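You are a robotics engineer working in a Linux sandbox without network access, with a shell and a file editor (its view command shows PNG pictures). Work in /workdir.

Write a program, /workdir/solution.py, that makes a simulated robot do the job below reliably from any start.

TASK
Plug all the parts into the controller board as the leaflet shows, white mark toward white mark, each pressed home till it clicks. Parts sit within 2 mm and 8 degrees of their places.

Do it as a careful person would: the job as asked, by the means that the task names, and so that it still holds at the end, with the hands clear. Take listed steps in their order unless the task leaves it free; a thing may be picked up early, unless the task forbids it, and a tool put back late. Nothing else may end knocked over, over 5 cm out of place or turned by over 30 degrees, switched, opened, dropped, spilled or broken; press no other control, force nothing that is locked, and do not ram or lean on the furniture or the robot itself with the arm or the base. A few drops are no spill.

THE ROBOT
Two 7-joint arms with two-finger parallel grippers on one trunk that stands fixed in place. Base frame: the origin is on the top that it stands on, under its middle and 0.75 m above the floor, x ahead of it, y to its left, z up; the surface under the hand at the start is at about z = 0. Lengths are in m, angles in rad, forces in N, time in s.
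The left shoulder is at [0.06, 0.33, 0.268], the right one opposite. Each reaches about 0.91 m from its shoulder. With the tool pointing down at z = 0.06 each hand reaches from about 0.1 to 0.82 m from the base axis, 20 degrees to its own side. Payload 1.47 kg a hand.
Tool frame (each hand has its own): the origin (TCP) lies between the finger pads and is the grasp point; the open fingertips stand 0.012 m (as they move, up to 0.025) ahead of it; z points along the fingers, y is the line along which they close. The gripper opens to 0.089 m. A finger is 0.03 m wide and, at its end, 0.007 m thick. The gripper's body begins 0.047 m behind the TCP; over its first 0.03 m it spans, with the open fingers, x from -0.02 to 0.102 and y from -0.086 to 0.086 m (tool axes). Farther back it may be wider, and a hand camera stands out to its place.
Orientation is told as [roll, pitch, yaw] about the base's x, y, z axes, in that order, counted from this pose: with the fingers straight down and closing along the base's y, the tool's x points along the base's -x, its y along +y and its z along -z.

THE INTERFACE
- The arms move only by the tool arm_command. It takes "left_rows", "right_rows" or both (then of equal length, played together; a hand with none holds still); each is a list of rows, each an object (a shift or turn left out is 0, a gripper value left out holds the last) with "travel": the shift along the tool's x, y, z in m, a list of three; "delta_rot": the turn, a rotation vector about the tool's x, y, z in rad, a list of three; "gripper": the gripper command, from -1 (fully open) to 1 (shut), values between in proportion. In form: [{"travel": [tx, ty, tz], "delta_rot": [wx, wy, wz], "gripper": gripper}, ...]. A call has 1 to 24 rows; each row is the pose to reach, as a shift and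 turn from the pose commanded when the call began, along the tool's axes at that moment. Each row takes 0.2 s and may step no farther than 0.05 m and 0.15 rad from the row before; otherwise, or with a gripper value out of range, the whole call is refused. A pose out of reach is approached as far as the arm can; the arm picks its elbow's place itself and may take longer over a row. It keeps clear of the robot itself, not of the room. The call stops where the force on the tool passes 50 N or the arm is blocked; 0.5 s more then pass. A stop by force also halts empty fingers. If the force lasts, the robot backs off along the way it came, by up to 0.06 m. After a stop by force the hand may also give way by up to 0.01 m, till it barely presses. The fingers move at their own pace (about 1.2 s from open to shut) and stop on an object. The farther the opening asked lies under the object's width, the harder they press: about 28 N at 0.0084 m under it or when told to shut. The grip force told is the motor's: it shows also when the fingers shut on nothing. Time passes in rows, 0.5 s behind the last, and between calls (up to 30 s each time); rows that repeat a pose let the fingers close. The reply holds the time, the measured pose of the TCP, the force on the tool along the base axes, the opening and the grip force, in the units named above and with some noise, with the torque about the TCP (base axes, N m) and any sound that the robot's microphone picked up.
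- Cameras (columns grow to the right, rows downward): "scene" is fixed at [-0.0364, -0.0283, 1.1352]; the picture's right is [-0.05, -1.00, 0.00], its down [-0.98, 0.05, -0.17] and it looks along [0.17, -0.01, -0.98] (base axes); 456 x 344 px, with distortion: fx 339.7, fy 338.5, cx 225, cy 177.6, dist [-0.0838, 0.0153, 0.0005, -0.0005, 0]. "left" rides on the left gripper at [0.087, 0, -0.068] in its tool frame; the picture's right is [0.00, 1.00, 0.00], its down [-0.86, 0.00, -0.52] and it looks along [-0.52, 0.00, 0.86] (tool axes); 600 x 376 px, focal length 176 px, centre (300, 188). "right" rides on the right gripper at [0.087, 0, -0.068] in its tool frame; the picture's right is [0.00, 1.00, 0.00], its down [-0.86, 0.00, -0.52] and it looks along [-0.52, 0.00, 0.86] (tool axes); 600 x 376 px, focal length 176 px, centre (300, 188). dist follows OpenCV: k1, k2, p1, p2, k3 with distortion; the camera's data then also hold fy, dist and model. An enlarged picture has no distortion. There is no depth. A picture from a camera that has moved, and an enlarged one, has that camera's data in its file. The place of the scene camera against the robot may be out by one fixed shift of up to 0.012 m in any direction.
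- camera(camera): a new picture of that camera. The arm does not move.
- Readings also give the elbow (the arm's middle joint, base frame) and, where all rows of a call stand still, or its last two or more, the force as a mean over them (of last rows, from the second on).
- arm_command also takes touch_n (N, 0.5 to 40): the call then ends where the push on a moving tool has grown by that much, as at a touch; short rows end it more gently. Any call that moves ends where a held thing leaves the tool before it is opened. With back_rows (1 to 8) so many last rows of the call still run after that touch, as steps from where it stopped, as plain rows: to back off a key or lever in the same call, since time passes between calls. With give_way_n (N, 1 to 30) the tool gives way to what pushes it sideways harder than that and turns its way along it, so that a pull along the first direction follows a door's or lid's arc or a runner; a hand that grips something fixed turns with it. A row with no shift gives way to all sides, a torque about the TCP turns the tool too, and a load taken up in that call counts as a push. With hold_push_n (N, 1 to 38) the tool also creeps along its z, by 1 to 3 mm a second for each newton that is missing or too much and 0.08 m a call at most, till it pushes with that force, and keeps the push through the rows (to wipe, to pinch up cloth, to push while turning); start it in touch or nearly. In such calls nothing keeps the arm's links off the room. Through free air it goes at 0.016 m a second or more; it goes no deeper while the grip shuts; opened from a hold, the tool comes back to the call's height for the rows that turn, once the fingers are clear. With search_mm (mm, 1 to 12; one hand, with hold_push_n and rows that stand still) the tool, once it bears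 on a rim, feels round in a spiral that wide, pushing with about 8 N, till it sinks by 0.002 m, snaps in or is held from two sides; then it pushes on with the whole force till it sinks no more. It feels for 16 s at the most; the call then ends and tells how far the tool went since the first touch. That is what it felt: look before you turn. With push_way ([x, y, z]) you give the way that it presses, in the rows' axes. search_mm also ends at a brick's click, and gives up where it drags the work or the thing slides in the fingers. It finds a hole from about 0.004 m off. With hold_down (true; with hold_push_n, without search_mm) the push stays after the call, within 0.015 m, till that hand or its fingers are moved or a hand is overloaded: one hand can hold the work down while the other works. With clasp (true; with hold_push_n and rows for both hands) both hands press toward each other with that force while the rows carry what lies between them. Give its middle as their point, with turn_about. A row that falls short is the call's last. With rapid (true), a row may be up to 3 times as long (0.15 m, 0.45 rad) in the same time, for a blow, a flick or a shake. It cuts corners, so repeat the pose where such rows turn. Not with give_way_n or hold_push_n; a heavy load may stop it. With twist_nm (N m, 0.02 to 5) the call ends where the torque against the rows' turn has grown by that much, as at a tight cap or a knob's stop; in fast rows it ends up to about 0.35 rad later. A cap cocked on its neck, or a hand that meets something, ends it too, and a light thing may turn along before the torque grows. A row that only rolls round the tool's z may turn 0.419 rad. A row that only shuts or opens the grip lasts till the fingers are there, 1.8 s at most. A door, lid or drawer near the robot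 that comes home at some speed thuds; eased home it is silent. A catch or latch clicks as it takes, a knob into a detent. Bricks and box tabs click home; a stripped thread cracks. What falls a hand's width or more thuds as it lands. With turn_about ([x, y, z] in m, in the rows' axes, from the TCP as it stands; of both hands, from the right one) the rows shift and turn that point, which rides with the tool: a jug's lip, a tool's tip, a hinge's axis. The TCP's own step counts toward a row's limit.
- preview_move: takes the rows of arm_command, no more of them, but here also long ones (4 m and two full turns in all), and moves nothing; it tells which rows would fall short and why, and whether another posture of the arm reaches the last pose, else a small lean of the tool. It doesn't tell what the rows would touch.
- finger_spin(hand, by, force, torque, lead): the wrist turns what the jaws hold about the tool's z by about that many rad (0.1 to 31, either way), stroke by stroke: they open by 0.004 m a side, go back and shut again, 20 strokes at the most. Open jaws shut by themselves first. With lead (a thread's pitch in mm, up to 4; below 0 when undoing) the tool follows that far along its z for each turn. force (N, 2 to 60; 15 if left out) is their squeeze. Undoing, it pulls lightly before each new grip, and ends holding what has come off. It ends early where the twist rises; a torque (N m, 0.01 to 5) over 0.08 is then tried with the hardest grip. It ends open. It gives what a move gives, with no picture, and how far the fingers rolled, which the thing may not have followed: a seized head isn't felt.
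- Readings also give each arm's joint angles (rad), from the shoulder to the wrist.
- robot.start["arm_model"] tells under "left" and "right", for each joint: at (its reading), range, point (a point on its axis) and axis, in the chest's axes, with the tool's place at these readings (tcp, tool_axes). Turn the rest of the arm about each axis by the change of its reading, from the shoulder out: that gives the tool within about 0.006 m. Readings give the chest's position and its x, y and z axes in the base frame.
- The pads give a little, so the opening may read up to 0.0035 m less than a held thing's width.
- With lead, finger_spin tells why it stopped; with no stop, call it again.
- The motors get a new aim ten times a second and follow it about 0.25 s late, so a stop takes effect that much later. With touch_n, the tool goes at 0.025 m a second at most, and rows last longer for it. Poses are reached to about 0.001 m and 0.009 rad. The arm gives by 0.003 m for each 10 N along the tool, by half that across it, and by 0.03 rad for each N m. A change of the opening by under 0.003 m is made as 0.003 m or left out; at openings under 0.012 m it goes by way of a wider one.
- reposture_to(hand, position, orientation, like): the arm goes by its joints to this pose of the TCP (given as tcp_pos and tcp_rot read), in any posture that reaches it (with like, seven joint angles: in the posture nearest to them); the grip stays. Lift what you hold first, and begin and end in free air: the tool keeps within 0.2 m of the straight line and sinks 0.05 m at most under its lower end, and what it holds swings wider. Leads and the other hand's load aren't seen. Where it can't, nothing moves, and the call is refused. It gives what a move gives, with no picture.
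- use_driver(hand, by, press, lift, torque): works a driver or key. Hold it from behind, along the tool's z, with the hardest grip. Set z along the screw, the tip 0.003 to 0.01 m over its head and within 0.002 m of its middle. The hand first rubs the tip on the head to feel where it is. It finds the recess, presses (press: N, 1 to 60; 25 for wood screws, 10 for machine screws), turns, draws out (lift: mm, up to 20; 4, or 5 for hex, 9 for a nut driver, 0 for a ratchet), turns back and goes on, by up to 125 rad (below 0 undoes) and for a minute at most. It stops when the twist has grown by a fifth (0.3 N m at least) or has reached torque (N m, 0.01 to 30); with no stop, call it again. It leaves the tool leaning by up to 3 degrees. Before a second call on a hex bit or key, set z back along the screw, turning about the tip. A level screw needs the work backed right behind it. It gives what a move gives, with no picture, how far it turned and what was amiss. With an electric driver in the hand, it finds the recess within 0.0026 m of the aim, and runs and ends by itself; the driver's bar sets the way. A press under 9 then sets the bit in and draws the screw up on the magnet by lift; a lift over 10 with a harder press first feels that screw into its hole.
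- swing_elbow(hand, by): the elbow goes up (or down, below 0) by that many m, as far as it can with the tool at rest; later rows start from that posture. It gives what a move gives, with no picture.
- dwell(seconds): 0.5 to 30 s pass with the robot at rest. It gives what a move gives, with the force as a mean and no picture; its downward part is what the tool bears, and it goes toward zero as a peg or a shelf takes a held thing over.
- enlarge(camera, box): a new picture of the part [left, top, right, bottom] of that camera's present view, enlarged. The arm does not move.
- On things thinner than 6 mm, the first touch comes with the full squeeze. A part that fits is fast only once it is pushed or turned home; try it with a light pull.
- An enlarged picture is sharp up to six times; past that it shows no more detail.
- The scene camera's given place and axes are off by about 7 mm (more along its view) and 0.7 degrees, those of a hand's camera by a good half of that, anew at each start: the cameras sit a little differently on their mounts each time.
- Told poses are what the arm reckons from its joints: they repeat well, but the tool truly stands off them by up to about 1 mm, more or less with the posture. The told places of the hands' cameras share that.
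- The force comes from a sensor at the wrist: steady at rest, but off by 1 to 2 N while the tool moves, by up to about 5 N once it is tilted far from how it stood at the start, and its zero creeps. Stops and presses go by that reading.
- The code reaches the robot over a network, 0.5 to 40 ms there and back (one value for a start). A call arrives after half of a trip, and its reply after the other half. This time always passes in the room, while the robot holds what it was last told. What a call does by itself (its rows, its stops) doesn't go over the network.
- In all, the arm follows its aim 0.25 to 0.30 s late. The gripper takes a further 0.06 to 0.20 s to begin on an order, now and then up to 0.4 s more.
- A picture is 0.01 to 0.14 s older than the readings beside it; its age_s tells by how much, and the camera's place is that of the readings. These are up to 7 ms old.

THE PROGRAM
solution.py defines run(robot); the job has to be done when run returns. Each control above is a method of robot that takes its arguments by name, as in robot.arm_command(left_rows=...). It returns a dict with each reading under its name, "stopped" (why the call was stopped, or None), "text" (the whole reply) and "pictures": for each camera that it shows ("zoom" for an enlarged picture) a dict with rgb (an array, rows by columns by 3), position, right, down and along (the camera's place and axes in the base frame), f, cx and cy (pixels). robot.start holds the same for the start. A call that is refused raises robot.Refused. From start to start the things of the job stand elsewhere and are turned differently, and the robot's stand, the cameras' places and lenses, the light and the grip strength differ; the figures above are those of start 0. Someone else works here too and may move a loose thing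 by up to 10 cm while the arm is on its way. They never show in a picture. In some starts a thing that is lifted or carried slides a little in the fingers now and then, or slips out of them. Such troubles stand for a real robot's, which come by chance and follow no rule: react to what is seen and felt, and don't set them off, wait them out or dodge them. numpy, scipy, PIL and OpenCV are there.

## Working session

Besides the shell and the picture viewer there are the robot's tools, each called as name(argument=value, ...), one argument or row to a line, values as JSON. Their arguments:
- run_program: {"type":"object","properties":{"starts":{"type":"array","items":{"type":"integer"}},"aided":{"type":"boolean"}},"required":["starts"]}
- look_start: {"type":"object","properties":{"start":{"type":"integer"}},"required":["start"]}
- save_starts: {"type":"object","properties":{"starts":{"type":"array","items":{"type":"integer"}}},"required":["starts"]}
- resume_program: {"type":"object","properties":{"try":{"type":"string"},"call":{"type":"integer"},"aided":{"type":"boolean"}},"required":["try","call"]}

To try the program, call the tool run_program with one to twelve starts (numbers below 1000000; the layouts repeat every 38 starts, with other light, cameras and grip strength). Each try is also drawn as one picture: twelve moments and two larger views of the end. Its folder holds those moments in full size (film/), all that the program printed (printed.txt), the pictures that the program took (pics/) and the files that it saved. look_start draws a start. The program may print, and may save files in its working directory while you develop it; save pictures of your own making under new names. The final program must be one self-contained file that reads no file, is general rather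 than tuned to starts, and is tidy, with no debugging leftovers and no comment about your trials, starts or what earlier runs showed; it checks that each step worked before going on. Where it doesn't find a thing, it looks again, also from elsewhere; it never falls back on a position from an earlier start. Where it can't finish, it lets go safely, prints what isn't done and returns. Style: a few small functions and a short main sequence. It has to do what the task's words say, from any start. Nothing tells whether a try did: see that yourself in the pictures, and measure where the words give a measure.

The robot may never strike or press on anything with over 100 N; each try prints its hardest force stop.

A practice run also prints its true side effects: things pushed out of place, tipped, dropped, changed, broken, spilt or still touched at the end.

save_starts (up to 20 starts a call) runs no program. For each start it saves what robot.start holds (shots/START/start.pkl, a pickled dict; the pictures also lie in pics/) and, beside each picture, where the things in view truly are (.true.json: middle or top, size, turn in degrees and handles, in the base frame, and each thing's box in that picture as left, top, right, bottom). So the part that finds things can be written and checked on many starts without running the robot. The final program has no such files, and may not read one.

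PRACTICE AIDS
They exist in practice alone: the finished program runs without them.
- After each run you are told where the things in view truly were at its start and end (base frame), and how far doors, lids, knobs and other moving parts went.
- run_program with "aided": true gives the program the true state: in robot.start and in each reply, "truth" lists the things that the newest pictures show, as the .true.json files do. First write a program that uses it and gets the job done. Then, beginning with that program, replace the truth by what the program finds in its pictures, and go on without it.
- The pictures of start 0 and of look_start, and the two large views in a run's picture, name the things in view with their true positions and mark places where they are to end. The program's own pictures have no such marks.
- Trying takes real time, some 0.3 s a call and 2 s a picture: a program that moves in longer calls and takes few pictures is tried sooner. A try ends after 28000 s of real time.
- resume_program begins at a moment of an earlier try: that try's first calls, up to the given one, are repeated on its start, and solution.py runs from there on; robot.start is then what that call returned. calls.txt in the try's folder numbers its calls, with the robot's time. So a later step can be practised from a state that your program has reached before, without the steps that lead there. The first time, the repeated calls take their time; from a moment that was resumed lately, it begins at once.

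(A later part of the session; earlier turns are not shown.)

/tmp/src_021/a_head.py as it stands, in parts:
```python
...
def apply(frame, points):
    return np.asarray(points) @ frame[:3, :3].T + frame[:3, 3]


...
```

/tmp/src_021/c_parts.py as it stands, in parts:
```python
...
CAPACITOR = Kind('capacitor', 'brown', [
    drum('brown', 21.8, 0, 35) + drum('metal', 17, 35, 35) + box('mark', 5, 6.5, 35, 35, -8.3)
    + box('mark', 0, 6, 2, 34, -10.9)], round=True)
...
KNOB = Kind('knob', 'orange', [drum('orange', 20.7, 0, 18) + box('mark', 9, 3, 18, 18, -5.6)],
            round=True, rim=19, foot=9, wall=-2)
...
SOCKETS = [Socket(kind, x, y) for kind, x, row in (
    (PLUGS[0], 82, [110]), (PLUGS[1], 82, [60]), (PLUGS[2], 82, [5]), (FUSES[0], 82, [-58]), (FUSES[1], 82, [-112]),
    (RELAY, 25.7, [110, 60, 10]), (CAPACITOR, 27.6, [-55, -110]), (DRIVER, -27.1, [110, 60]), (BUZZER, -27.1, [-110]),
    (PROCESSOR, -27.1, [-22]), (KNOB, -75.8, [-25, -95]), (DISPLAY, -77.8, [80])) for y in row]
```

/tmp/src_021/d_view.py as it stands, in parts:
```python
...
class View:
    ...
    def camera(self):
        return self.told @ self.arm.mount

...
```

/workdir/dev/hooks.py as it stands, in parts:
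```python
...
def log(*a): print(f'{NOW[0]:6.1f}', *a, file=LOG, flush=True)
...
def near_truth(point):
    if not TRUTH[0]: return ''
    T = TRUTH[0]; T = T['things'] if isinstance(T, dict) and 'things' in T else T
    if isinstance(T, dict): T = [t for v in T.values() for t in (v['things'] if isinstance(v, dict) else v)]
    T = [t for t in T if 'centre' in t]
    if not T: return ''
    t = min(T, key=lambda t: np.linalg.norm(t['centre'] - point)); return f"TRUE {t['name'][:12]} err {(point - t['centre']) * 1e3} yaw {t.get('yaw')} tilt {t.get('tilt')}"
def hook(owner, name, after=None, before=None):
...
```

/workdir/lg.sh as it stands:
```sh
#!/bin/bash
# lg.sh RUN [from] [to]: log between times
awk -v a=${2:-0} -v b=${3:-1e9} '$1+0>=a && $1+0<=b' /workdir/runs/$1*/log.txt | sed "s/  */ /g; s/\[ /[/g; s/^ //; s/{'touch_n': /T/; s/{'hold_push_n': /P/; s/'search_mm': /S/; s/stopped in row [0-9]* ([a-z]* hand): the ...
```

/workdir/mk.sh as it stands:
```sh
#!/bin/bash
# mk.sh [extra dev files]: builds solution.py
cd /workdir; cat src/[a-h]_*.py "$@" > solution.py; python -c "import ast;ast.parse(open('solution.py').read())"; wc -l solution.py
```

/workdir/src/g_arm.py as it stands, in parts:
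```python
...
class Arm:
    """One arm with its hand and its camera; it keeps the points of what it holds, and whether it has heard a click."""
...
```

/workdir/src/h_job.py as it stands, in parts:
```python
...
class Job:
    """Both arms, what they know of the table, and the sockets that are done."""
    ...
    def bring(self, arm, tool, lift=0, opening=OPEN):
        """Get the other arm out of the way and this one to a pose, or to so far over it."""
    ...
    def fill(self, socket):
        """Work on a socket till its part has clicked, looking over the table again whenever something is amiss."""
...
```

```bash
cd /workdir; W=190 ./lg.sh 022_start30 | grep -E "SEEK|FOUND|DROP|FILLED|!! (adv|sur|sea)|INSPECT|PLAN|TAKE|INSERT|SIGHT|stopped|PRESS" | uniq | awk '/FILLED relay/{n++} n>=3' | awk '/FILLED capac/{n++} n<2'; echo ......; W=190 ./lg.sh 022_start30 | grep -E "SEEK|FOUND|DROP|FILLED|!! (adv|sur|sea)|INSPECT|PLAN|TAKE|INSERT|SIGHT|stopped|PRESS" | uniq | awk '/FILLED proce/{n++} n>=1' | awk '/FILLED knob/{n++} n<2'
```

```text
1442.0 FILLED relay True
1442.0 PLAN 3.0s capacitor right c 8.1 w 21.8 ([316.8 -547.4 34.3] tilt -52 yaw 10) -> spot ([317.3 -486.2 36.3] tilt 38 yaw 160)
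1455.1 INSPECT v69 0.3s True capacitor [303.1 -553.4 15.9] tilt 90 dir -169 up x m 4 q [1.6] TRUE smoothing ca err [-0.9 1.6 -0.1] yaw -79.0 tilt 90
1461.4 INSPECT v70 0.5s True capacitor [304.6 -553.7 15.9] tilt 90 dir -169 up x m 85 q [1.5 1.4] TRUE smoothing ca err [0.6 1.3 -0.1] yaw -79.0 tilt 90
1461.4 PLAN 3.5s capacitor right c 9.6 w 21.8 ([289.1 -556.7 32.6] tilt -60 yaw -169) -> spot ([345.8 -485.4 38.3] tilt 30 yaw 161)
1469.8 INSPECT v71 0.8s True capacitor [302.8 -554.8 15.9] tilt 90 dir -169 up x m 70 q [1.6 1.4 1.3] TRUE smoothing ca err [-1.2 0.2 -0.1] yaw -79.0 tilt 90
1469.8 PLAN 3.4s capacitor right c 7.9 w 21.8 ([287.3 -557.9 32.6] tilt -60 yaw -169) -> spot ([345.8 -485.4 38.3] tilt 30 yaw 161)
1469.8 TAKE capacitor
1493.1 PLAN 0.8s capacitor right c 1.5 w 21.8 ([337.9 -489. 34.2] tilt 0 yaw -49) -> SEAT ([364.8 -241.1 50.2] tilt -0 yaw -30)
1500.7 INSPECT v72 0.3s True capacitor [328.7 -478.3 22.5] tilt 0 dir 52 up z m 125 q [1.4] TRUE smoothing ca err [-1.3 1.7 -0.5] yaw -39.0 tilt 0
1500.7 PLAN 0.8s capacitor right c 0.8 w 21.8 ([338.2 -485.7 34.2] tilt -0 yaw -38) -> SEAT ([354.4 -247.1 50.2] tilt -0 yaw -90)
1500.7 TAKE capacitor
1513.8 SIGHT v73 (2, array([0.2, 0.6, 0. ])) TRUE smoothing ca err [-0.7 1.7 -0.6] yaw -91.0 tilt 0
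1514.7 DROP capacitor [354.4 -246.2 100.1]
1517.1 !! advance Trouble dropped for practice
1525.5 SIGHT v74 (11, array([0.4, -0.4, 0. ])) 
1534.2 SIGHT v75 (8, array([-0.5, 0.3, 0. ])) 
1536.9 SIGHT v76 (12, array([0. , -0.4, 0. ])) 
1536.9 SEEK search 4s 9 board [326.9 -180. 17. ] missing []
1536.9 FOUND capacitor [333.4 -212.8 27.6] tilt 88 dir -136 up x m 25 TRUE smoothing ca err [-1.6 0.2 -1.4] yaw -46.0 tilt 90
1536.9 PLAN 5.8s capacitor right c 13.8 w 35.0 ([340.5 -219.3 50.1] tilt -1 yaw -46) -> spot ([352.2 31.2 38.6] tilt -0 yaw -76)
1549.6 INSPECT v77 1.2s True capacitor [333.5 -212.4 27.5] tilt 89 dir -137 up x m 18 q [1.2 1.3 1.1 1.2] TRUE smoothing ca err [-1.5 0.6 -1.5] yaw -46.0 tilt 90
1549.6 PLAN 6.0s capacitor right c 12.0 w 35.0 ([340.7 -219.3 50.1] tilt -2 yaw -47) -> spot ([352.1 31.2 38.8] tilt -0 yaw -77)
1549.6 TAKE capacitor
1573.4 PLAN 6.0s capacitor right c 11.7 w 21.8 ([403.7 -374.6 32.2] tilt -0 yaw -179) -> spot ([380. -460. 32.2] tilt -0 yaw 31)
1585.0 INSPECT v78 0.4s True capacitor [404.5 -371.4 15.9] tilt 90 dir 0 up x m 48 q [1.5] TRUE smoothing ca err [0.5 0.6 -0.1] yaw 91.0 tilt 90
1585.0 PLAN 6.7s capacitor right c 13.5 w 21.8 ([404.5 -371.4 32.2] tilt -0 yaw -180) -> spot ([380. -460. 32.2] tilt -0 yaw 0)
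1585.0 TAKE capacitor
1610.9 PLAN 3.3s capacitor left c 8.3 w 21.8 ([336.6 36.8 34.3] tilt -52 yaw -167) -> spot ([382.7 26.6 36.3] tilt 38 yaw 133)
1622.8 INSPECT v79 0.3s True capacitor [349.6 44.2 15.9] tilt 90 dir 13 up x m 0 q [1.5] TRUE smoothing ca err [0.6 0.2 -0.1] yaw 103.0 tilt 90
1630.3 INSPECT v80 0.5s True capacitor [348.7 44.5 15.9] tilt 90 dir -167 up x m 31 q [1.4 1.3] TRUE smoothing ca err [-0.3 0.5 -0.1] yaw 103.0 tilt 90
1630.3 PLAN 3.1s capacitor left c 8.2 w 21.8 ([335.2 41.4 34.3] tilt -52 yaw -167) -> spot ([382.5 26.5 36.3] tilt 38 yaw 133)
1641.3 INSPECT v81 1.0s True capacitor [350. 43.9 15.9] tilt 90 dir -167 up x m 18 q [1.5 1.1 1.4] TRUE smoothing ca err [1. -0.1 -0.1] yaw 103.0 tilt 90
1641.3 PLAN 3.2s capacitor left c 6.8 w 21.8 ([336.5 40.7 34.3] tilt -52 yaw -167) -> spot ([382.6 26.6 36.3] tilt 38 yaw 133)
1641.3 TAKE capacitor
1664.9 PLAN 0.9s capacitor left c 1.2 w 21.8 ([375.8 41.4 34.2] tilt -0 yaw 13) -> SEAT ([357.5 -229.8 50.2] tilt -0 yaw 60)
1672.1 INSPECT v82 0.3s True capacitor [369.4 41.5 22.5] tilt 0 dir 76 up z m 214 q [1.6] TRUE smoothing ca err [0.4 1.5 -0.5] yaw -16.0 tilt 0
1672.1 PLAN 0.9s capacitor left c -0.0 w 21.8 ([357.8 38.2 34.2] tilt -0 yaw 16) -> SEAT ([348.5 -224.6 50.2] tilt -0 yaw -60)
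1672.1 TAKE capacitor
1686.1 SIGHT v83 (5, array([1.3, 0.3, 0. ])) TRUE smoothing ca err [-0.5 -0.5 -0.4] yaw -92.0 tilt 0
1706.6 INSERT True silent [-0.4 -0.5 2.6]
1708.9 PRESS top 80.3576
1723.1 FILLED capacitor True
1723.1 PLAN 3.5s capacitor right c 11.4 w 21.8 ([370.4 -460. 36.3] tilt 30 yaw 0) -> spot ([380. -480.4 32.1] tilt -60 yaw -90)
1750.0 INSPECT v84 0.3s True capacitor [378.7 -461.2 15.9] tilt 90 dir -180 up x m 81 q [1.2] TRUE smoothing ca err [-3.3 0.8 -0.1] yaw -90.0 tilt 90
1750.0 PLAN 3.4s capacitor right c 10.7 w 21.8 ([369.2 -461.2 36.3] tilt 30 yaw 0) -> spot ([380. -480.4 32.1] tilt -60 yaw -90)
1750.0 TAKE capacitor
1776.6 PLAN 0.8s capacitor right c 1.2 w 21.8 ([386. -470.4 34.2] tilt 0 yaw -60) -> SEAT ([366.1 -283.7 50.2] tilt -0 yaw 30)
1783.2 INSPECT v85 0.3s True capacitor [377.7 -457.5 22.5] tilt 0 dir -27 up z m 274 q [1.4] TRUE smoothing ca err [-1.3 2.5 -0.5] yaw -119.0 tilt 0
1783.2 PLAN 0.9s capacitor right c -0.6 w 21.8 ([384.2 -467.6 34.2] tilt -0 yaw -57) -> SEAT ([366. -295.7 50.2] tilt -0 yaw -30)
1783.2 TAKE capacitor
1794.9 SIGHT v86 (3, array([-1.2, -0.3, 0. ])) TRUE smoothing ca err [-2.1 0.8 -0.6] yaw -93.0 tilt 0
1814.2 INSERT True silent [-1.7 0.1 1.8]
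1816.9 PRESS top 80.3576
......
2515.5 FILLED processor True
2515.5 PLAN 0.9s knob left c 5.1 w 20.7 ([403.5 141.4 36.7] tilt -0 yaw 11) -> SEAT ([257.7 -204.6 57.7] tilt -0 yaw -0)
2522.6 INSPECT v121 0.2s True knob [398.2 140.6 14. ] tilt 0 dir 12 up z m 139 q [2.] TRUE two-way term err [-11.8 211.6 -19. ] yaw -90.0 tilt 0
2522.6 PLAN 0.8s knob left c 3.5 w 20.7 ([404.1 141.8 36.7] tilt -0 yaw 12) -> SEAT ([257.7 -204.6 57.7] tilt -0 yaw -0)
2522.6 TAKE knob
2532.4 !! advance Trouble the knob was not gripped
2532.4 PLAN 0.8s knob left c 3.5 w 20.7 ([404.1 141.8 36.7] tilt -0 yaw 12) -> SEAT ([257.7 -204.6 57.7] tilt -0 yaw -0)
2537.6 INSPECT v122 0.2s False knob [320.9 159.2 14. ] tilt 0 dir 0 up z m 0 q [0.] TRUE motor driver err [19.9 229.2 -18. ] yaw -90.0 tilt 0
2537.6 !! advance Trouble the knob is not where it seemed to be
2560.7 SEEK survey 3s 3 board [327. -179.5 17. ] missing []
2560.7 PLAN 5.5s knob right c 13.3 w 20.7 ([146.4 -454.5 32.8] tilt -20 yaw -10) -> SEAT ([258.5 -191.9 58.8] tilt -20 yaw 60)
2577.8 INSPECT v123 0.2s True knob [130.8 -451.8 9. ] tilt 0 dir -72 up z m 140 q [1.9] TRUE orange point err [-1.2 1.2 0. ] yaw -162.0 tilt 0
2577.8 PLAN 5.0s knob right c 10.5 w 20.7 ([145.1 -454.8 32.8] tilt -20 yaw -12) -> SEAT ([258.5 -191.9 58.8] tilt -20 yaw 60)
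2577.8 TAKE knob
2599.3 SIGHT v124 (6, array([-0.2, -0.1, 0. ])) TRUE orange point err [-1. -1.2 0.4] yaw -85.0 tilt 1
2600.1 DROP knob [269.3 -169.1 132. ]
2602.5 !! advance Trouble dropped for practice
2607.8 SIGHT v125 (9, array([0.2, 0.2, 0. ])) 
2616.1 SIGHT v126 (12, array([-0.5, 0. , 0. ])) 
2619.6 SIGHT v127 (14, array([0.3, -0.1, 0. ])) 
2619.6 SEEK search 7s 3 board [326.8 -179.6 17. ] missing []
2619.6 FOUND knob [252.9 -174.3 26. ] tilt 0 dir 10 up z m 128 TRUE orange point err [-1.1 0.7 -1. ] yaw -81.0 tilt 0
2619.6 PLAN 0.4s knob left c 4.7 w 20.7 ([257. -163.1 53.7] tilt -0 yaw 70) -> SEAT ([257. -194.1 62.7] tilt -0 yaw 60)
2642.4 INSPECT v128 0.7s True knob [253.3 -174.5 26. ] tilt 0 dir 7 up z m 134 q [1.9 1.5 1.8 1.9] TRUE orange point err [-0.7 0.5 -1. ] yaw -81.0 tilt 0
2642.4 PLAN 0.4s knob left c 2.6 w 20.7 ([255.6 -169. 51.8] tilt -0 yaw 67) -> SEAT ([254. -199.3 60.8] tilt -0 yaw 60)
2642.4 TAKE knob
2653.7 SIGHT v129 (8, array([0.8, 0.3, 0. ])) TRUE orange point err [0.7 1.1 -0.4] yaw -88.0 tilt 0
2674.3 INSERT True silent [0. -0.6 -8.8]
2677.0 PRESS top 68.3576
2692.8 FILLED knob True
2692.8 PLAN 1.0s knob left c 5.6 w 20.7 ([314.8 98.9 36.7] tilt -0 yaw 8) -> SEAT ([257.5 -274.2 57.7] tilt -0 yaw -0)
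2700.6 INSPECT v130 0.3s True knob [309.4 98.7 14. ] tilt 0 dir 11 up z m 138 q [2.] TRUE motor driver err [8.4 168.7 -18. ] yaw -90.0 tilt 0
2700.6 PLAN 1.0s knob left c 4.0 w 20.7 ([321.1 101.1 36.7] tilt -0 yaw 11) -> SEAT ([263.5 -274.2 57.7] tilt -0 yaw -0)
2700.6 TAKE knob
2714.4 SIGHT v131 (7, array([-0.1, 0.3, 0. ])) TRUE plug-in buzz err [-48. 16.6 84.1] yaw 130.0 tilt 0
2729.0 INSERT True click [-0.3 -1.9 -0.1]
```

```bash
cd /workdir && W=230 ./lg.sh 022_start30 1686 1724; W=230 ./lg.sh 022_start30 2653 2693; sed -n '900,903p' runs/022_start30/calls.txt | cut -c1-400
```

```text
1686.1 SIGHT v83 (5, array([1.3, 0.3, 0. ])) TRUE smoothing ca err [-0.5 -0.5 -0.4] yaw -92.0 tilt 0
1686.1 HOME [349.5 -223.7 50. ]
1689.6 #829 l [349. -223.8 57.4] F [0. -0.1 -1.1] w 22.1 T5} 
1691.4 #831 l [350.2 -223.3 58.5] F [-0.1 -0.1 -1.2] w 22.1 T5} 
1693.9 #833 l [348.3 -224.8 57.3] F [0.2 0. -0.9] w 22.1 T5} 
1695.7 #834 l [349.6 -224.6 52.6] F [-0.1 -0.5 -0.4] w 22.1 T4} TOUCH 
1698.2 #835 l [349.8 -224.9 52.4] F [0.3 0.7 14.6] w 22.1 P14} 
1700.8 #836 l [349.6 -224.5 52.2] F [-0.7 -0.4 26.3] w 22.1 P27} 
1703.3 #837 l [349.4 -224.2 52.4] F [-0.2 -1.7 3.9] w 22.1 P3} 
1704.7 #838 l [349.6 -224.4 52.5] F [-0.1 -0.3 -0.5] w 22.1 T5} TOUCH 
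1705.9 #839 l [349.2 -224.4 52.6] F [3.1 -2.3 -1.8] w 22.1 T5} 
1706.6 #840 l [349.1 -224.2 52.6] F [3.4 -2.3 -2.2] w 22.1 
1706.6 INSERT True silent [-0.4 -0.5 2.6]
1707.8 #841 l [347.1 -223.9 51.9] F [-0.2 -0.3 -1.1] w 31.7 
1708.9 #842 l [347.1 -223.7 131.7] F [0. -0.2 -0.9] w 31.7 
1708.9 PRESS top 80.3576
1710.3 #843 l [347.1 -224. 132.2] F [0. -0.2 -1.2] w 0.0 
1712.5 #844 rep l [355.4 -235.5 120.8] F [0. -0.5 -1.2] w 0.0 [0.9 0.7 0.3 1.4 -0.2 1.1 -1.9] 
1714.3 #845 l [355.6 -235.3 89.9] F [-0.2 0. -0.9] w 0.0 T5} 
1716.7 #846 l [355. -235.5 81.8] F [-0.1 0.2 -0.5] w 0.0 T4} TOUCH 
1719.2 #847 l [354.8 -235.3 80.7] F [0.2 1.6 18.9] w 0.0 P20} heard: snap
1721.8 #848 l [353.9 -233.7 80.7] F [0.4 0.8 3.3] w 0.0 P3} 
1723.1 #849 l [353.8 -232.9 158.3] F [-0.1 0. -0.8] w 0.0 
1723.1 FILLED capacitor True
1723.1 PLAN 3.5s capacitor right c 11.4 w 21.8 ([370.4 -460. 36.3] tilt 30 yaw 0) -> spot ([380. -480.4 32.1] tilt -60 yaw -90)
2653.7 SIGHT v129 (8, array([0.8, 0.3, 0. ])) TRUE orange point err [0.7 1.1 -0.4] yaw -88.0 tilt 0
2653.7 HOME [255.3 -198.2 60.5]
2657.0 #1421 l [255.1 -198.7 73.8] F [0.3 0.8 -0.8] w 20.8 T5} stops so far: 1, the hardest at 50 N
2658.7 #1423 l [255.1 -198.8 73.9] F [0.3 0.8 -0.8] w 20.8 T5} stops so far: 1, the hardest at 50 N
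2660.5 #1425 l [255.8 -197.8 74. ] F [0.4 0.3 -0.7] w 20.8 T5} stops so far: 1, the hardest at 50 N
2663.6 #1426 l [256.1 -198.8 60.6] F [0. 0.2 0.2] w 20.8 T4} TOUCH | TOUCH 
2666.2 #1427 l [256.1 -199. 60.2] F [0.2 0.7 13.4] w 20.8 P14} stops so far: 1, the hardest at 50 N
2668.7 #1428 l [255.8 -199.1 51.3] F [-0.4 0. 22.3] w 20.8 P27} stops so far: 1, the hardest at 50 N
2671.3 #1429 l [255.5 -198.8 51.6] F [-0.3 -0.1 4.1] w 20.8 P3} stops so far: 1, the hardest at 50 N
2672.4 #1430 l [255.9 -199. 51.6] F [-2.3 0.1 4.6] w 20.8 T5} stops so far: 1, the hardest at 50 N
2673.6 #1431 l [255.4 -198.8 51.7] F [0.7 -0.4 3.8] w 20.8 T5} stops so far: 1, the hardest at 50 N
2674.3 #1432 l [255.3 -198.8 51.7] F [0.7 -0.6 3.8] w 20.8 stops so far: 1, the hardest at 50 N
2674.3 INSERT True silent [0. -0.6 -8.8]
2675.9 #1433 l [255.3 -198.7 51.7] F [-0.2 0.4 -0.7] w 30.7 stops so far: 1, the hardest at 50 N
2677.0 #1434 l [254.9 -197.3 128.4] F [0.5 -0.3 -1. ] w 30.7 stops so far: 1, the hardest at 50 N
2677.0 PRESS top 68.3576
2678.4 #1435 l [255. -197.6 128.8] F [0.1 0.2 -0.7] w 0.0 stops so far: 1, the hardest at 50 N
2680.1 #1436 rep l [251.7 -205.2 108.6] F [0.3 0.4 -0.6] w 0.0 [1.1 0.5 0.1 1.8 -0.1 0.9 -0.3] stops so far: 1, the hardest at 50 N
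2681.9 #1437 l [251.5 -204.3 77.8] F [0. 0.3 -0.5] w 0.0 T5} stops so far: 1, the hardest at 50 N
2684.1 #1438 l [252. -204.6 69.7] F [-0.1 0.3 0.2] w 0.0 T4} TOUCH | TOUCH 
2686.6 #1439 l [252.1 -205.1 69.3] F [-0.2 0.4 19.3] w 0.0 P20} stops so far: 1, the hardest at 50 N
2689.1 #1440 l [251.8 -204.6 68.3] F [0.4 -0.2 30.2] w 0.0 P30} heard: snap | stops so far: 1, the hardest at 50 N
2691.7 #1441 l [250.7 -201. 68.5] F [0.1 0.6 3.8] w 0.0 P3} stops so far: 1, the hardest at 50 N
2692.8 #1442 l [250. -199.8 145.5] F [0.1 -0.5 -0.5] w 0.0 stops so far: 1, the hardest at 50 N
2692.8 FILLED knob True
2692.8 PLAN 1.0s knob left c 5.6 w 20.7 ([314.8 98.9 36.7] tilt -0 yaw 8) -> SEAT ([257.5 -274.2 57.7] tilt -0 yaw -0)
900 1824.6 s arm_command
901 1827.1 s arm_command
902 1829.7 s arm_command
903 1832.2 s arm_command
```

```bash
cd /workdir && cat > dev/x6.py <<'EOF'

# ======== dev: yaw of round parts at every step
WATCH = [None]
_command = Arm.command
def command(arm, rows, **options):
    r = _command(arm, rows, **options)
    if WATCH[0] is not None and arm.tool[2, 3] < .135:
        arm.robot.camera(camera=arm.side)
        log('      YAW tool %.1f' % np.degrees(np.arctan2(-arm.tool[0, 1], arm.tool[1, 1])), 'tilt', np.degrees(arm.tool[:2, 2]), near_truth(WATCH[0]))
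    return r
Arm.command = command
hook(Job, 'plug_in', lambda *a: WATCH.__setitem__(0, None), lambda job, socket, grip, seat: WATCH.__setitem__(0, apply(seat, socket.kind.middle)))
def _run(robot):
    job = Job(robot)
    for socket in SOCKETS:
        if socket.kind in (CAPACITOR, KNOB): job.fill(socket)
    job.bring(None, None)
EOF
./mk.sh dev/hooks.py dev/x6.py; W=190 ./lg.sh 022_start3/ | grep -E "SEEK|FOUND|DROP|FILLED|!! (adv|sur|sea)|INSPECT|PLAN|TAKE|INSERT|stopped|PRESS" | uniq | awk '/FILLED yellow/{n++} n>=1' | awk '/FILLED red/{n++} n<1' | head -40
```

```text
1609 solution.pyawk: fatal: cannot open file `/workdir/runs/022_start3/*/log.txt' for reading: No such file or directory
```

run_program(
  starts=[30,7],
  aided=true,
)

```text
start 30: the program ran to its end; ended at 569 s after 460 calls; force stops 0; side effects: none; picture: runs/023_start30/film.png
truly, at the start (base frame, m): plug-in relay middle [0.428, 0.013, 0.016], turned 137.0 degrees; plug-in relay middle [0.382, 0.01, 0.016], turned 15.0 degrees; plug-in relay middle [0.287, -0.435, 0.016], turned -74.0 degrees; smoothing capacitor middle [0.404, -0.376, 0.016], turned 91.0 degrees; smoothing capacitor middle [0.303, -0.551, 0.016], turned -79.0 degrees; two-way terminal plug middle [0.448, 0.108, 0.013], turned -9.0 degrees; three-way terminal plug middle [0.209, 0.121, 0.013], turned 98.0 degrees; four-way terminal plug middle [0.379, -0.472, 0.013], turned -43.0 degrees; yellow plug-in fuse middle [0.488, -0.22, 0.009], turned 122.0 degrees; red plug-in fuse middle [0.218, -0.58, 0.01], turned 88.0 degrees; motor driver module middle [0.281, 0.125, 0.013], turned 75.0 degrees; motor driver module middle [0.282, 0.173, 0.013], turned 19.0 degrees; processor module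 middle [0.165, -0.298, 0.008], turned 75.0 degrees; plug-in buzzer middle [0.379, -0.557, 0.015], turned 166.0 degrees; display module middle [0.115, 0.005, 0.009], turned -104.0 degrees; orange pointer knob middle [0.132, -0.453, 0.009], turned -162.0 degrees
truly, at the end (base frame, m): plug-in relay middle [0.428, 0.013, 0.016], turned 138.0 degrees; plug-in relay middle [0.382, 0.01, 0.016], turned 15.0 degrees; plug-in relay middle [0.287, -0.435, 0.016], turned -74.0 degrees; smoothing capacitor middle [0.354, -0.291, 0.038], turned -80.0 degrees; smoothing capacitor middle [0.355, -0.236, 0.038], turned -90.0 degrees; two-way terminal plug middle [0.448, 0.108, 0.013], turned -9.0 degrees; three-way terminal plug middle [0.209, 0.121, 0.013], turned 98.0 degrees; four-way terminal plug middle [0.379, -0.472, 0.013], turned -43.0 degrees; yellow plug-in fuse middle [0.488, -0.22, 0.009], turned 122.0 degrees; red plug-in fuse middle [0.218, -0.58, 0.01], turned 88.0 degrees; motor driver module middle [0.281, 0.125, 0.013], turned 75.0 degrees; motor driver module middle [0.282, 0.173, 0.013], turned 19.0 degrees; processor module middle [0.165, -0.298, 0.008], turned 75.0 degrees; plug-in buzzer middle [0.379, -0.557, 0.015], turned 166.0 degrees; display module middle [0.115, 0.005, 0.009], turned -104.0 degrees; orange pointer knob middle [0.252, -0.205, 0.035], turned -87.0 degrees
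the capacitor was not gripped
the capacitor is not where it seemed to be

start 7: the program ran to its end; ended at 409 s after 321 calls; force stops 0; side effects: none; picture: runs/023_start7/film.png
truly, at the start (base frame, m): plug-in relay middle [0.415, 0.035, 0.022], turned -90.0 degrees; plug-in relay middle [0.508, -0.114, 0.011], turned -18.0 degrees; plug-in relay middle [0.497, -0.54, 0.011], turned -45.0 degrees; smoothing capacitor middle [0.382, -0.396, 0.016], turned 18.0 degrees; smoothing capacitor middle [0.19, -0.653, 0.011], turned -22.0 degrees; two-way terminal plug middle [0.4, 0.258, 0.008], turned -111.0 degrees; three-way terminal plug middle [0.333, 0.276, 0.008], turned 143.0 degrees; four-way terminal plug middle [0.4, -0.518, 0.013], turned 42.0 degrees; yellow plug-in fuse middle [0.461, -0.338, 0.021], turned 91.0 degrees; red plug-in fuse middle [0.166, -0.484, 0.005], turned 56.0 degrees; motor driver module middle [0.286, 0.18, 0.013], turned 7.0 degrees; motor driver module middle [0.269, 0.217, 0.013], turned 91.0 degrees; processor module middle [0.156, -0.206, 0.008], turned 142.0 degrees; plug-in buzzer middle [0.304, -0.459, 0.015], turned 46.0 degrees; display module middle [0.159, -0.112, 0.01], turned 39.0 degrees; orange pointer knob middle [0.077, -0.544, 0.009], turned 71.0 degrees
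truly, at the end (base frame, m): plug-in relay middle [0.415, 0.035, 0.022], turned -90.0 degrees; plug-in relay middle [0.508, -0.114, 0.011], turned -18.0 degrees; plug-in relay middle [0.497, -0.54, 0.011], turned -45.0 degrees; smoothing capacitor middle [0.357, -0.235, 0.038], turned -92.0 degrees; smoothing capacitor middle [0.357, -0.29, 0.038], turned -91.0 degrees; two-way terminal plug middle [0.4, 0.258, 0.008], turned -111.0 degrees; three-way terminal plug middle [0.333, 0.276, 0.008], turned 143.0 degrees; four-way terminal plug middle [0.4, -0.518, 0.013], turned 42.0 degrees; yellow plug-in fuse middle [0.461, -0.338, 0.021], turned 91.0 degrees; red plug-in fuse middle [0.166, -0.484, 0.005], turned 56.0 degrees; motor driver module middle [0.286, 0.18, 0.013], turned 7.0 degrees; motor driver module middle [0.269, 0.217, 0.013], turned 91.0 degrees; processor module middle [0.156, -0.206, 0.008], turned 142.0 degrees; plug-in buzzer middle [0.304, -0.459, 0.015], turned 46.0 degrees; display module middle [0.159, -0.112, 0.01], turned 39.0 degrees; orange pointer knob middle [0.253, -0.205, 0.035], turned -93.0 degrees
```

```bash
cd /workdir; for r in 023_start30 023_start7; do W=170 ./lg.sh $r | awk '/SIGHT.*TRUE/{p=1} /FILLED/{print; p=0} p' | sed 's/TRUE [a-z ]* err//' | awk '/ YAW /{printf " || %s\n", substr($0, index($0,"YAW")); next} {printf "\n%s", $0}' | grep -v '^$' | cut -c1-190; done | head -120
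```

```text
164.6 SIGHT v6 (6, array([-0.3, 0.1, 0. ]))  [-0.9 0.9 0.2] yaw -90.0 tilt 0
164.6 HOME [367.2 -239.9 50.1]
168.1 #141 r [367.5 -240.2 58.7] F [0. 0.5 0.2] w 22.1 T5}  || YAW tool -29.6 tilt [-0.1 0.1]  [-1.5 0.8 -6.5] yaw -89.0 tilt 1
169.9 #144 r [367.4 -240. 57.5] F [-0.5 0.6 -0.2] w 22.1 T5}  || YAW tool -30.1 tilt [0.3 -0.2]  [-1.5 0.8 -4.5] yaw -90.0 tilt 1
171.6 #147 r [366.8 -239.9 56.5] F [-0.5 0.6 -0.7] w 22.1 T5}  || YAW tool -30.1 tilt [-0.1 0.1]  [-0.5 0.8 -4.5] yaw -90.0 tilt 1
172.9 #149 r [366.9 -239.8 55.7] F [-0.4 0.5 -0.3] w 22.1 T4} TOUCH  || YAW tool -29.6 tilt [-0.1 0.1]  [-0.5 0.8 -3.5] yaw -89.0 tilt 1
175.4 #151 r [367.1 -240.1 52.9] F [-1. -0.4 14.8] w 22.1 P14}  || YAW tool -29.8 tilt [-1.4 0.5]  [-0.5 0.8 -0.5] yaw -90.0 tilt 1
176.2 #153 r [363.6 -241. 57.7] F [0.2 0. 1. ] w 22.1  || YAW tool -29.8 tilt [-1.8 0.4]  [3.5 1.8 -5.5] yaw -90.0 tilt 1
177.2 #155 r [364.1 -241. 57.7] F [0.1 0.4 -0.2] w 22.1 T5} TOUCH  || YAW tool -29.8 tilt [-1.4 0.1]  [2.5 1.8 -5.5] yaw -90.0 tilt 1
178.3 #157 r [364.5 -240.9 57.1] F [0.7 0.8 0.7] w 22.1 T4} TOUCH  || YAW tool -29.8 tilt [-1.3 0.2]  [1.5 1.8 -4.5] yaw -90.0 tilt 1
180.9 #159 r [366.4 -240.6 53. ] F [-0.4 0.4 13.4] w 22.1 P14}  || YAW tool -29.8 tilt [-1.2 0.4]  [-0.5 0.8 -0.5] yaw -89.0 tilt 1
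181.7 #161 r [363.7 -241. 57.3] F [1. 0. 0.] w 22.1  || YAW tool -29.3 tilt [-1.6 0.6]  [2.5 1.8 -5.5] yaw -89.0 tilt 1
182.4 #163 r [366.6 -241.1 56.6] F [-1.6 1.1 -0.2] w 22.1 T5}  || YAW tool -29.9 tilt [-0.2 -0.2]  [-0.5 1.8 -4.5] yaw -90.0 tilt 1
183.4 #165 r [367. -241.1 57.1] F [-0.4 0.2 0.6] w 22.1 T4} TOUCH  || YAW tool -30.0 tilt [-0.1 -0.1]  [-1.5 1.8 -4.5] yaw -90.0 tilt 1
185.9 #167 r [366. -240.6 52.6] F [-1. 0.8 14. ] w 22.1 P14}  || YAW tool -29.9 tilt [-0.7 0.2]  [0.5 0.8 -0.5] yaw -90.0 tilt 3
187.5 #169 r [363.7 -241.4 59.1] F [0. 0.6 -0.1] w 22.1  || YAW tool -29.9 tilt [-0.9 0.2]  [3.5 1.8 -6.5] yaw -90.0 tilt 3
189.1 #171 r [368.4 -240.3 57.7] F [-0.1 0.5 -0.1] w 22.1 T5}  || YAW tool -30.0 tilt [-0. -0.3]  [-1.5 0.8 -5.5] yaw -90.0 tilt 3
190.0 #173 r [368.4 -240.3 57.7] F [-0.4 0.3 0.3] w 22.1 T4} TOUCH  || YAW tool -30.0 tilt [-0. -0.3]  [-1.5 0.8 -5.5] yaw -90.0 tilt 3
192.6 #175 r [365.9 -240.9 52.1] F [-1.5 0.8 13.8] w 22.1 P14}  || YAW tool -29.7 tilt [-0.9 0.5]  [1.5 0.8 -0.5] yaw -89.0 tilt 4
195.2 #177 r [366. -241. 51.3] F [1.1 -0.1 24.5] w 22.1 P27}  || YAW tool -29.7 tilt [-1. 0.4]  [0.5 1.8 0.5] yaw -89.0 tilt 0
197.7 #179 r [364.6 -240.5 51.7] F [0.2 1.6 2.5] w 22.1 P3}  || YAW tool -29.7 tilt [-0.2 -0.7]  [1.5 0.8 0.5] yaw -89.0 tilt 2
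198.9 #181 r [365.3 -241.1 51.8] F [-2.6 1.7 4.3] w 22.1 T5}  || YAW tool -29.7 tilt [-0.4 -0.7]  [0.5 1.8 0.5] yaw -89.0 tilt 1
200.2 #183 r [364.4 -240.3 51.8] F [2.3 -1.4 2.7] w 22.1 T5}  || YAW tool -29.8 tilt [0. -0.8]  [1.5 0.8 0.5] yaw -89.0 tilt 2
201.0 #185 r [364.3 -240.4 51.8] F [2.6 0.9 2. ] w 22.1  || YAW tool -29.8 tilt [0. -0.7]  [1.5 0.8 0.5] yaw -89.0 tilt 2
201.0 INSERT True silent [-2.9 -0.5 1.7]
202.1 #187 r [363.3 -241. 50.5] F [-0.2 0.4 -0.4] w 31.7 heard: snap || YAW tool -29.8 tilt [-0.4 -0.4]  [1.5 1.8 0.5] yaw -89.0 tilt 0
203.3 #189 r [362.8 -240.9 130.5] F [-0.1 0.7 -0.1] w 31.7  || YAW tool -29.9 tilt [-0.1 -0.4]  [1.5 1.8 0.5] yaw -89.0 tilt 0
203.3 FILLED capacitor True
427.0 SIGHT v23 (3, array([-0.4, -0.3, 0. ]))  [-1.7 0.8 -0.3] yaw -90.0 tilt 0
427.0 HOME [365.4 -295.7 49.5]
430.5 #349 r [365.1 -295.7 57.6] F [0.3 0.3 -0.5] w 22.1 T5}  || YAW tool -30.4 tilt [0. 0.]  [-0.3 0.5 -7.5] yaw -90.0 tilt 0
432.3 #352 r [365.4 -296.1 56.5] F [0.1 0.2 -0.3] w 22.1 T5}  || YAW tool -29.9 tilt [0.1 -0.1]  [-0.3 0.5 -6.5] yaw -89.0 tilt 0
434.0 #355 r [365.3 -296.1 56.5] F [-0.3 0.4 -0.5] w 22.1 T5}  || YAW tool -30.4 tilt [-0.3 0.2]  [-0.3 0.5 -7.5] yaw -90.0 tilt 0
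435.4 #357 r [365.9 -295.8 53.4] F [-0.8 -0.3 -0.2] w 22.1 T4} TOUCH  || YAW tool -30.4 tilt [-0.3 0. ]  [-1.3 0.5 -3.5] yaw -90.0 tilt 0
437.9 #359 r [364.9 -296.1 51.5] F [-0.5 0.5 12.9] w 22.1 P14}  || YAW tool -30.2 tilt [-0.8 0.4]  [0.7 1.5 -2.5] yaw -90.0 tilt 1
440.5 #361 r [365. -296.2 51.4] F [-0.1 -0.7 26.8] w 22.1 P27}  || YAW tool -30.2 tilt [-0.9 0.5]  [0.7 1.5 -2.5] yaw -90.0 tilt 0
443.1 #363 r [363.3 -296.7 51.2] F [1. -0.9 2.2] w 22.1 P3}  || YAW tool -30.4 tilt [-0.9 0.5]  [1.7 1.5 -2.5] yaw -90.0 tilt 1
444.4 #365 r [363.4 -296.7 51.2] F [0.4 0.8 0.4] w 22.1 T5} TOUCH  || YAW tool -30.4 tilt [-0.9 0.5]  [1.7 1.5 -2.5] yaw -90.0 tilt 1
445.6 #367 r [363.1 -296.6 51.3] F [3.6 -0.2 0.5] w 22.1 T5}  || YAW tool -30.4 tilt [-0.5 0.5]  [1.7 1.5 -2.5] yaw -90.0 tilt 1
446.3 #369 r [363.1 -296.6 51.3] F [3.6 0. 0.5] w 22.1  || YAW tool -30.4 tilt [-0.5 0.5]  [1.7 1.5 -2.5] yaw -90.0 tilt 1
446.3 INSERT True silent [-2.3 -0.9 1.8]
447.5 #371 r [360.9 -296.4 50.2] F [-0.3 0.5 -0.2] w 31.7  || YAW tool -30.4 tilt [-1.1 0.2]  [0.7 1.5 -0.5] yaw -80.0 tilt 0
448.8 #373 r [360.5 -296.8 130.8] F [-0.2 0.4 -0.6] w 31.7  || YAW tool -30.4 tilt [-1.2 0.6]  [0.7 1.5 -0.5] yaw -80.0 tilt 0
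448.8 PRESS top 80.3576
450.2 #375 r [360.5 -296.7 130.7] F [-0.3 0.4 -0.5] w 0.0  || YAW tool -30.4 tilt [-1.2 0.6]  [0.7 1.5 -0.5] yaw -80.0 tilt 0
452.5 #377 rep r [352.8 -290.7 120.8] F [-0.1 0.7 -0.2] w 0.0 [0.1 -0.4 0. 2.8 0. 0.8 -1.4] 
454.3 #378 r [353.4 -290.7 90.2] F [-0.3 0.5 -0.2] w 0.0 T5}  || YAW tool -90.5 tilt [0. 0.3]  [0.7 1.5 -0.5] yaw -80.0 tilt 0
456.6 #380 r [353.1 -290.4 81.3] F [-0.3 0.6 0.3] w 0.0 T4} TOUCH  || YAW tool -90.0 tilt [-0.2 -0.1]  [0.7 1.5 -0.5] yaw -80.0 tilt 0
459.1 #382 r [353.5 -289.9 80.6] F [-2.1 0.8 20.3] w 0.0 P20}  || YAW tool -90.0 tilt [-0.2 -0.2]  [0.7 1.5 -0.5] yaw -80.0 tilt 0
461.7 #384 r [352.7 -290.1 79.4] F [-1.5 1. 32. ] w 0.0 P30} heard: snap || YAW tool -90.0 tilt [0.3 -0.1]  [1.7 1.5 0.5] yaw -80.0 tilt 0
464.3 #386 r [347.5 -290.6 79.6] F [0.2 0.3 3.1] w 0.0 P3}  || YAW tool -90.2 tilt [-0.8 0. ]  [1.7 1.5 0.5] yaw -80.0 tilt 0
465.6 #388 r [346.5 -290.7 159. ] F [-0.2 0.6 -0.4] w 0.0 
465.6 FILLED capacitor True
498.8 SIGHT v25 (6, array([-1.4, 0.6, 0. ]))  [-0.9 -1.4 -0.6] yaw -86.0 tilt 1
498.8 HOME [258.2 -191.2 58.5]
502.1 #408 r [257.8 -191.4 71.9] F [-0.3 0.4 0.4] w 20.8 T5}  || YAW tool 59.5 tilt [-10. -17.1]  [1.3 -1.3 -14. ] yaw -87.0 tilt 1
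503.8 #411 r [258.2 -190.6 72.8] F [-0.4 0.5 -0.1] w 20.8 T5}  || YAW tool 59.3 tilt [-10.1 -17. ]  [0.3 -2.3 -15. ] yaw -87.0 tilt 1
505.6 #414 r [258.8 -192.2 72. ] F [-0.4 0.4 0.2] w 20.8 T5}  || YAW tool 59.4 tilt [-9.8 -16.6]  [0.3 -1.3 -14. ] yaw -87.0 tilt 1
507.3 #416 r [258.1 -191.5 66.6] F [0.2 0.3 1. ] w 20.8 T4} TOUCH  || YAW tool 59.4 tilt [-9.8 -16.6]  [0.3 -1.3 -8. ] yaw -87.0 tilt 0
509.9 #418 r [258.8 -192.2 58.3] F [-0.7 -0.8 14.4] w 20.8 P14}  || YAW tool 59.3 tilt [-10.3 -17.8]  [0.3 -0.3 -1. ] yaw -87.0 tilt 3
512.5 #420 r [258.2 -192.5 57.4] F [0.2 0.2 24.9] w 20.8 P27} heard: snap || YAW tool 59.3 tilt [-10.6 -18.4]  [0.3 0.7 0. ] yaw -87.0 tilt 0
515.0 #422 r [258.3 -193.1 57.8] F [0.1 1.9 3.2] w 20.8 P3}  || YAW tool 59.2 tilt [-10.3 -17. ]  [0.3 0.7 0. ] yaw -87.0 tilt 0
515.0 INSERT True click [0.1 -1.9 -0.7]
516.2 #424 r [257.5 -193.2 55.8] F [-0.2 0.4 0. ] w 30.7  || YAW tool 59.2 tilt [-10. -17.2]  [0.3 0.7 0. ] yaw -87.0 tilt 0
517.5 #426 r [257.6 -193.1 136.6] F [-0.4 0.3 -0.2] w 30.7 
517.5 FILLED knob True
543.4 SIGHT v27 (7, array([1.2, -0. , 0. ]))  [-1.8 -68.9 79.9] yaw -87.0 tilt 0
543.4 HOME [262.3 -267.5 57.7]
546.6 #441 l [262.4 -267.3 71.8] F [-0.1 0.5 -0.1] w 20.8 T5}  || YAW tool 29.0 tilt [-0.3 0.3]  [-1.8 -68.6 0. ] yaw -87.0 tilt 0
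548.4 #444 l [262.3 -267.3 72.1] F [-0.1 0.4 -0.3] w 20.8 T5}  || YAW tool 29.5 tilt [-0. -0.5]  [-1.8 -68.6 0. ] yaw -87.0 tilt 0
550.1 #447 l [262.5 -266.9 70.6] F [-0.1 0.3 -0.3] w 20.8 T5}  || YAW tool 28.9 tilt [-0.3 0.3]  [-1.8 -68.6 0. ] yaw -87.0 tilt 0
552.7 #449 l [262.1 -268.4 58.4] F [-0.3 0.1 0.3] w 20.8 T4} TOUCH  || YAW tool 29.5 tilt [0.1 0.1]  [-1.8 -68.6 0. ] yaw -87.0 tilt 0
555.3 #451 l [262.7 -268.7 57.2] F [0.1 1.8 13.9] w 20.8 P14} heard: snap || YAW tool 28.9 tilt [-0.4 -0.8]  [-1.8 -68.6 0. ] yaw -87.0 tilt 0
557.8 #453 l [262.5 -268.7 57.3] F [0.6 -1.5 2.5] w 20.8 P3}  || YAW tool 29.2 tilt [-0.1 -0.6]  [-1.8 -68.6 0. ] yaw -87.0 tilt 0
557.8 INSERT True click [0.2 -1.2 -0.4]
558.8 #455 l [262.6 -267.6 54.6] F [-0.2 0.3 -0.7] w 30.7  || YAW tool 29.3 tilt [0.2 -0.1]  [-1.8 -68.6 0. ] yaw -87.0 tilt 0
560.1 #457 l [263.5 -266.6 135.3] F [0.1 0.3 -0.1] w 30.7 
560.1 FILLED knob True
167.8 SIGHT v6 (7, array([-0.2, -0. , 0. ]))  [0. 0.8 -0.5] yaw -89.0 tilt 0
167.8 HOME [361. -228.8 50.2]
171.4 #141 r [360.5 -229.1 58. ] F [0.4 0. -0.3] w 21.9 T5}  || YAW tool 59.7 tilt [0. 0.3]  [1.1 0.7 -7.5] yaw -90.0 tilt 0
173.3 #144 r [361.5 -229.1 58.2] F [0.2 -0.1 -0.4] w 21.9 T5}  || YAW tool 59.7 tilt [0. -0.2]  [0.1 0.7 -7.5] yaw -90.0 tilt 0
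175.1 #147 r [360.9 -227.7 57.3] F [0.3 -0.2 -0.2] w 21.9 T5}  || YAW tool 60.2 tilt [-0.4 -0.2]  [1.1 -0.3 -7.5] yaw -89.0 tilt 1
176.9 #149 r [361.4 -229. 52. ] F [0.6 0. 0.3] w 21.9 T4} TOUCH  || YAW tool 59.7 tilt [0. 0.3]  [0.1 0.7 -1.5] yaw -90.0 tilt 0
179.5 #151 r [361.5 -228.8 51.9] F [0.6 -1.2 14.5] w 21.9 P14}  || YAW tool 59.6 tilt [0. 0.]  [0.1 0.7 -1.5] yaw -90.0 tilt 0
182.1 #153 r [361.5 -228.9 51.9] F [1.3 0.8 25.6] w 21.9 P27}  || YAW tool 59.6 tilt [0.1 0.1]  [0.1 0.7 -1.5] yaw -90.0 tilt 0
184.8 #155 r [360.5 -229.4 52.1] F [2.5 -0.6 2.2] w 21.9 P3}  || YAW tool 59.7 tilt [0.2 0.1]  [1.1 0.7 -1.5] yaw -90.0 tilt 0
186.4 #157 r [360.5 -229.4 52. ] F [0.4 0. 3.1] w 21.9 T5} TOUCH  || YAW tool 59.7 tilt [0.1 0.1]  [1.1 0.7 -1.5] yaw -90.0 tilt 0
187.6 #159 r [360.3 -229.4 52.1] F [4.1 -0.7 1.1] w 21.9 T5}  || YAW tool 59.7 tilt [0.3 0.2]  [1.1 0.7 -1.5] yaw -90.0 tilt 0
188.4 #161 r [360.3 -229.3 52.1] F [4. -0.8 1.1] w 21.9  || YAW tool 59.7 tilt [0.3 0.2]  [1.1 0.7 -1.5] yaw -90.0 tilt 0
188.4 INSERT True silent [-0.7 -0.5 1.9]
190.1 #163 r [360.3 -229.4 52.1] F [0.3 0. -0.2] w 31.6  || YAW tool 59.7 tilt [0.3 0.2]  [1.1 0.7 -0.5] yaw -92.0 tilt 0
191.3 #165 r [358.6 -229.5 131.7] F [0.3 -0.1 0. ] w 31.6  || YAW tool 59.7 tilt [0.1 0.2]  [1.1 0.7 -0.5] yaw -92.0 tilt 0
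191.3 PRESS top 80.3576
192.6 #167 r [358.5 -229.5 131.4] F [0.3 0. -0.3] w 0.0  || YAW tool 59.7 tilt [0.1 0.1]  [1.1 0.7 -0.5] yaw -92.0 tilt 0
194.3 #169 rep r [356.7 -235.4 120. ] F [0.5 0. -0.1] w 0.0 [0.3 -0.4 -0. 2.7 -0. 0.8 1.9] 
196.0 #170 r [357. -235. 91.] F [0.3 0. -0.2] w 0.0 T5}  || YAW tool 89.9 tilt [-0.1 0.2]  [1.1 0.7 -0.5] yaw -92.0 tilt 0
198.4 #172 r [358.2 -234.2 81.7] F [0. 0.2 0.5] w 0.0 T4} TOUCH  || YAW tool 89.9 tilt [-0. -0.3]  [0.1 0.7 -0.5] yaw -92.0 tilt 0
201.1 #174 r [357.9 -234.6 80.2] F [0.6 0.2 18.6] w 0.0 P20} heard: snap || YAW tool 89.9 tilt [0.1 -0. ]  [1.1 0.7 0.5] yaw -92.0 tilt 0
203.7 #176 r [355.4 -235.1 80.6] F [2. -0.7 2.4] w 0.0 P3}  || YAW tool 89.8 tilt [-0.6 0. ]  [1.1 0.7 0.5] yaw -92.0 tilt 0
204.9 #178 r [353.1 -235.4 158.8] F [0.5 0. 0. ] w 0.0 
204.9 FILLED capacitor True
262.4 SIGHT v9 (3, array([-0.6, -0.6, 0. ]))  [-0.3 0.7 -0.2] yaw -91.0 tilt 0
262.4 HOME [363. -300.2 50.3]
266.0 #206 r [362.2 -300. 58.3] F [0.4 0.1 -0.2] w 21.9 T5}  || YAW tool -59.9 tilt [-0. -0.2]  [1.7 0.7 -7.5] yaw -91.0 tilt 0
267.9 #209 r [363.5 -300.2 58.4] F [0.3 0. -0.2] w 21.9 T5}  || YAW tool -60.4 tilt [0.1 -0.1]  [0.7 0.7 -7.5] yaw -91.0 tilt 0
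269.7 #212 r [363.3 -300.3 57.3] F [0.4 0.1 -0.2] w 21.9 T5}  || YAW tool -60.3 tilt [0. 0.3]  [0.7 0.7 -6.5] yaw -91.0 tilt 0
271.6 #214 r [363.5 -299.9 52.1] F [0.3 -0.1 0.3] w 21.9 T4} TOUCH  || YAW tool -60.4 tilt [0. 0.]  [-0.3 0.7 -1.5] yaw -91.0 tilt 0
274.2 #216 r [363.6 -300.1 51.9] F [-0.2 1.5 14.1] w 21.9 P14}  || YAW tool -60.2 tilt [-0.2 0.5]  [-0.3 0.7 -1.5] yaw -91.0 tilt 0
276.8 #218 r [363.7 -300.3 51.8] F [0.6 0.3 26.4] w 21.9 P27}  || YAW tool -60.2 tilt [-0.4 0.9]  [-0.3 0.7 -1.5] yaw -91.0 tilt 1
279.4 #220 r [362.5 -300.3 52.2] F [1.8 -0.4 2. ] w 21.9 P3}  || YAW tool -60.2 tilt [0.1 0.2]  [1.7 0.7 -1.5] yaw -91.0 tilt 0
281.0 #222 r [362.6 -300.3 52.2] F [-0.2 -0.4 3.7] w 21.9 T5} TOUCH  || YAW tool -60.2 tilt [0. 0.2]  [1.7 0.7 -1.5] yaw -91.0 tilt 0
282.2 #224 r [362.2 -300.4 52.4] F [4. -0.5 1.8] w 21.9 T5}  || YAW tool -60.2 tilt [0.8 0.2]  [1.7 0.7 -1.5] yaw -91.0 tilt 1
283.0 #226 r [362.5 -300.2 52.3] F [3.4 -0.6 3.1] w 21.9  || YAW tool -60.3 tilt [0.1 -0.2]  [1.7 0.7 -1.5] yaw -91.0 tilt 0
283.0 INSERT True silent [-0.5 0. 2. ]
284.6 #228 r [362.5 -300.2 52.2] F [0.3 -0.1 -0.1] w 31.6  || YAW tool -60.4 tilt [0.1 -0.2]  [0.7 1.7 -0.5] yaw -91.0 tilt 0
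285.9 #230 r [360.3 -301.2 130.9] F [0.3 -0.1 -0.3] w 31.6  || YAW tool -60.3 tilt [-0.2 -0.1]  [0.7 1.7 -0.5] yaw -91.0 tilt 0
285.9 PRESS top 80.3576
287.3 #232 r [360.2 -301.2 130.6] F [0.3 0.1 -0.2] w 0.0  || YAW tool -60.3 tilt [-0.4 -0.1]  [0.7 1.7 -0.5] yaw -91.0 tilt 0
289.1 #234 rep r [356.5 -290. 120. ] F [0.4 -0.1 -0.1] w 0.0 [0.1 -0.4 0. 2.8 0. 0.8 -1.4] 
```

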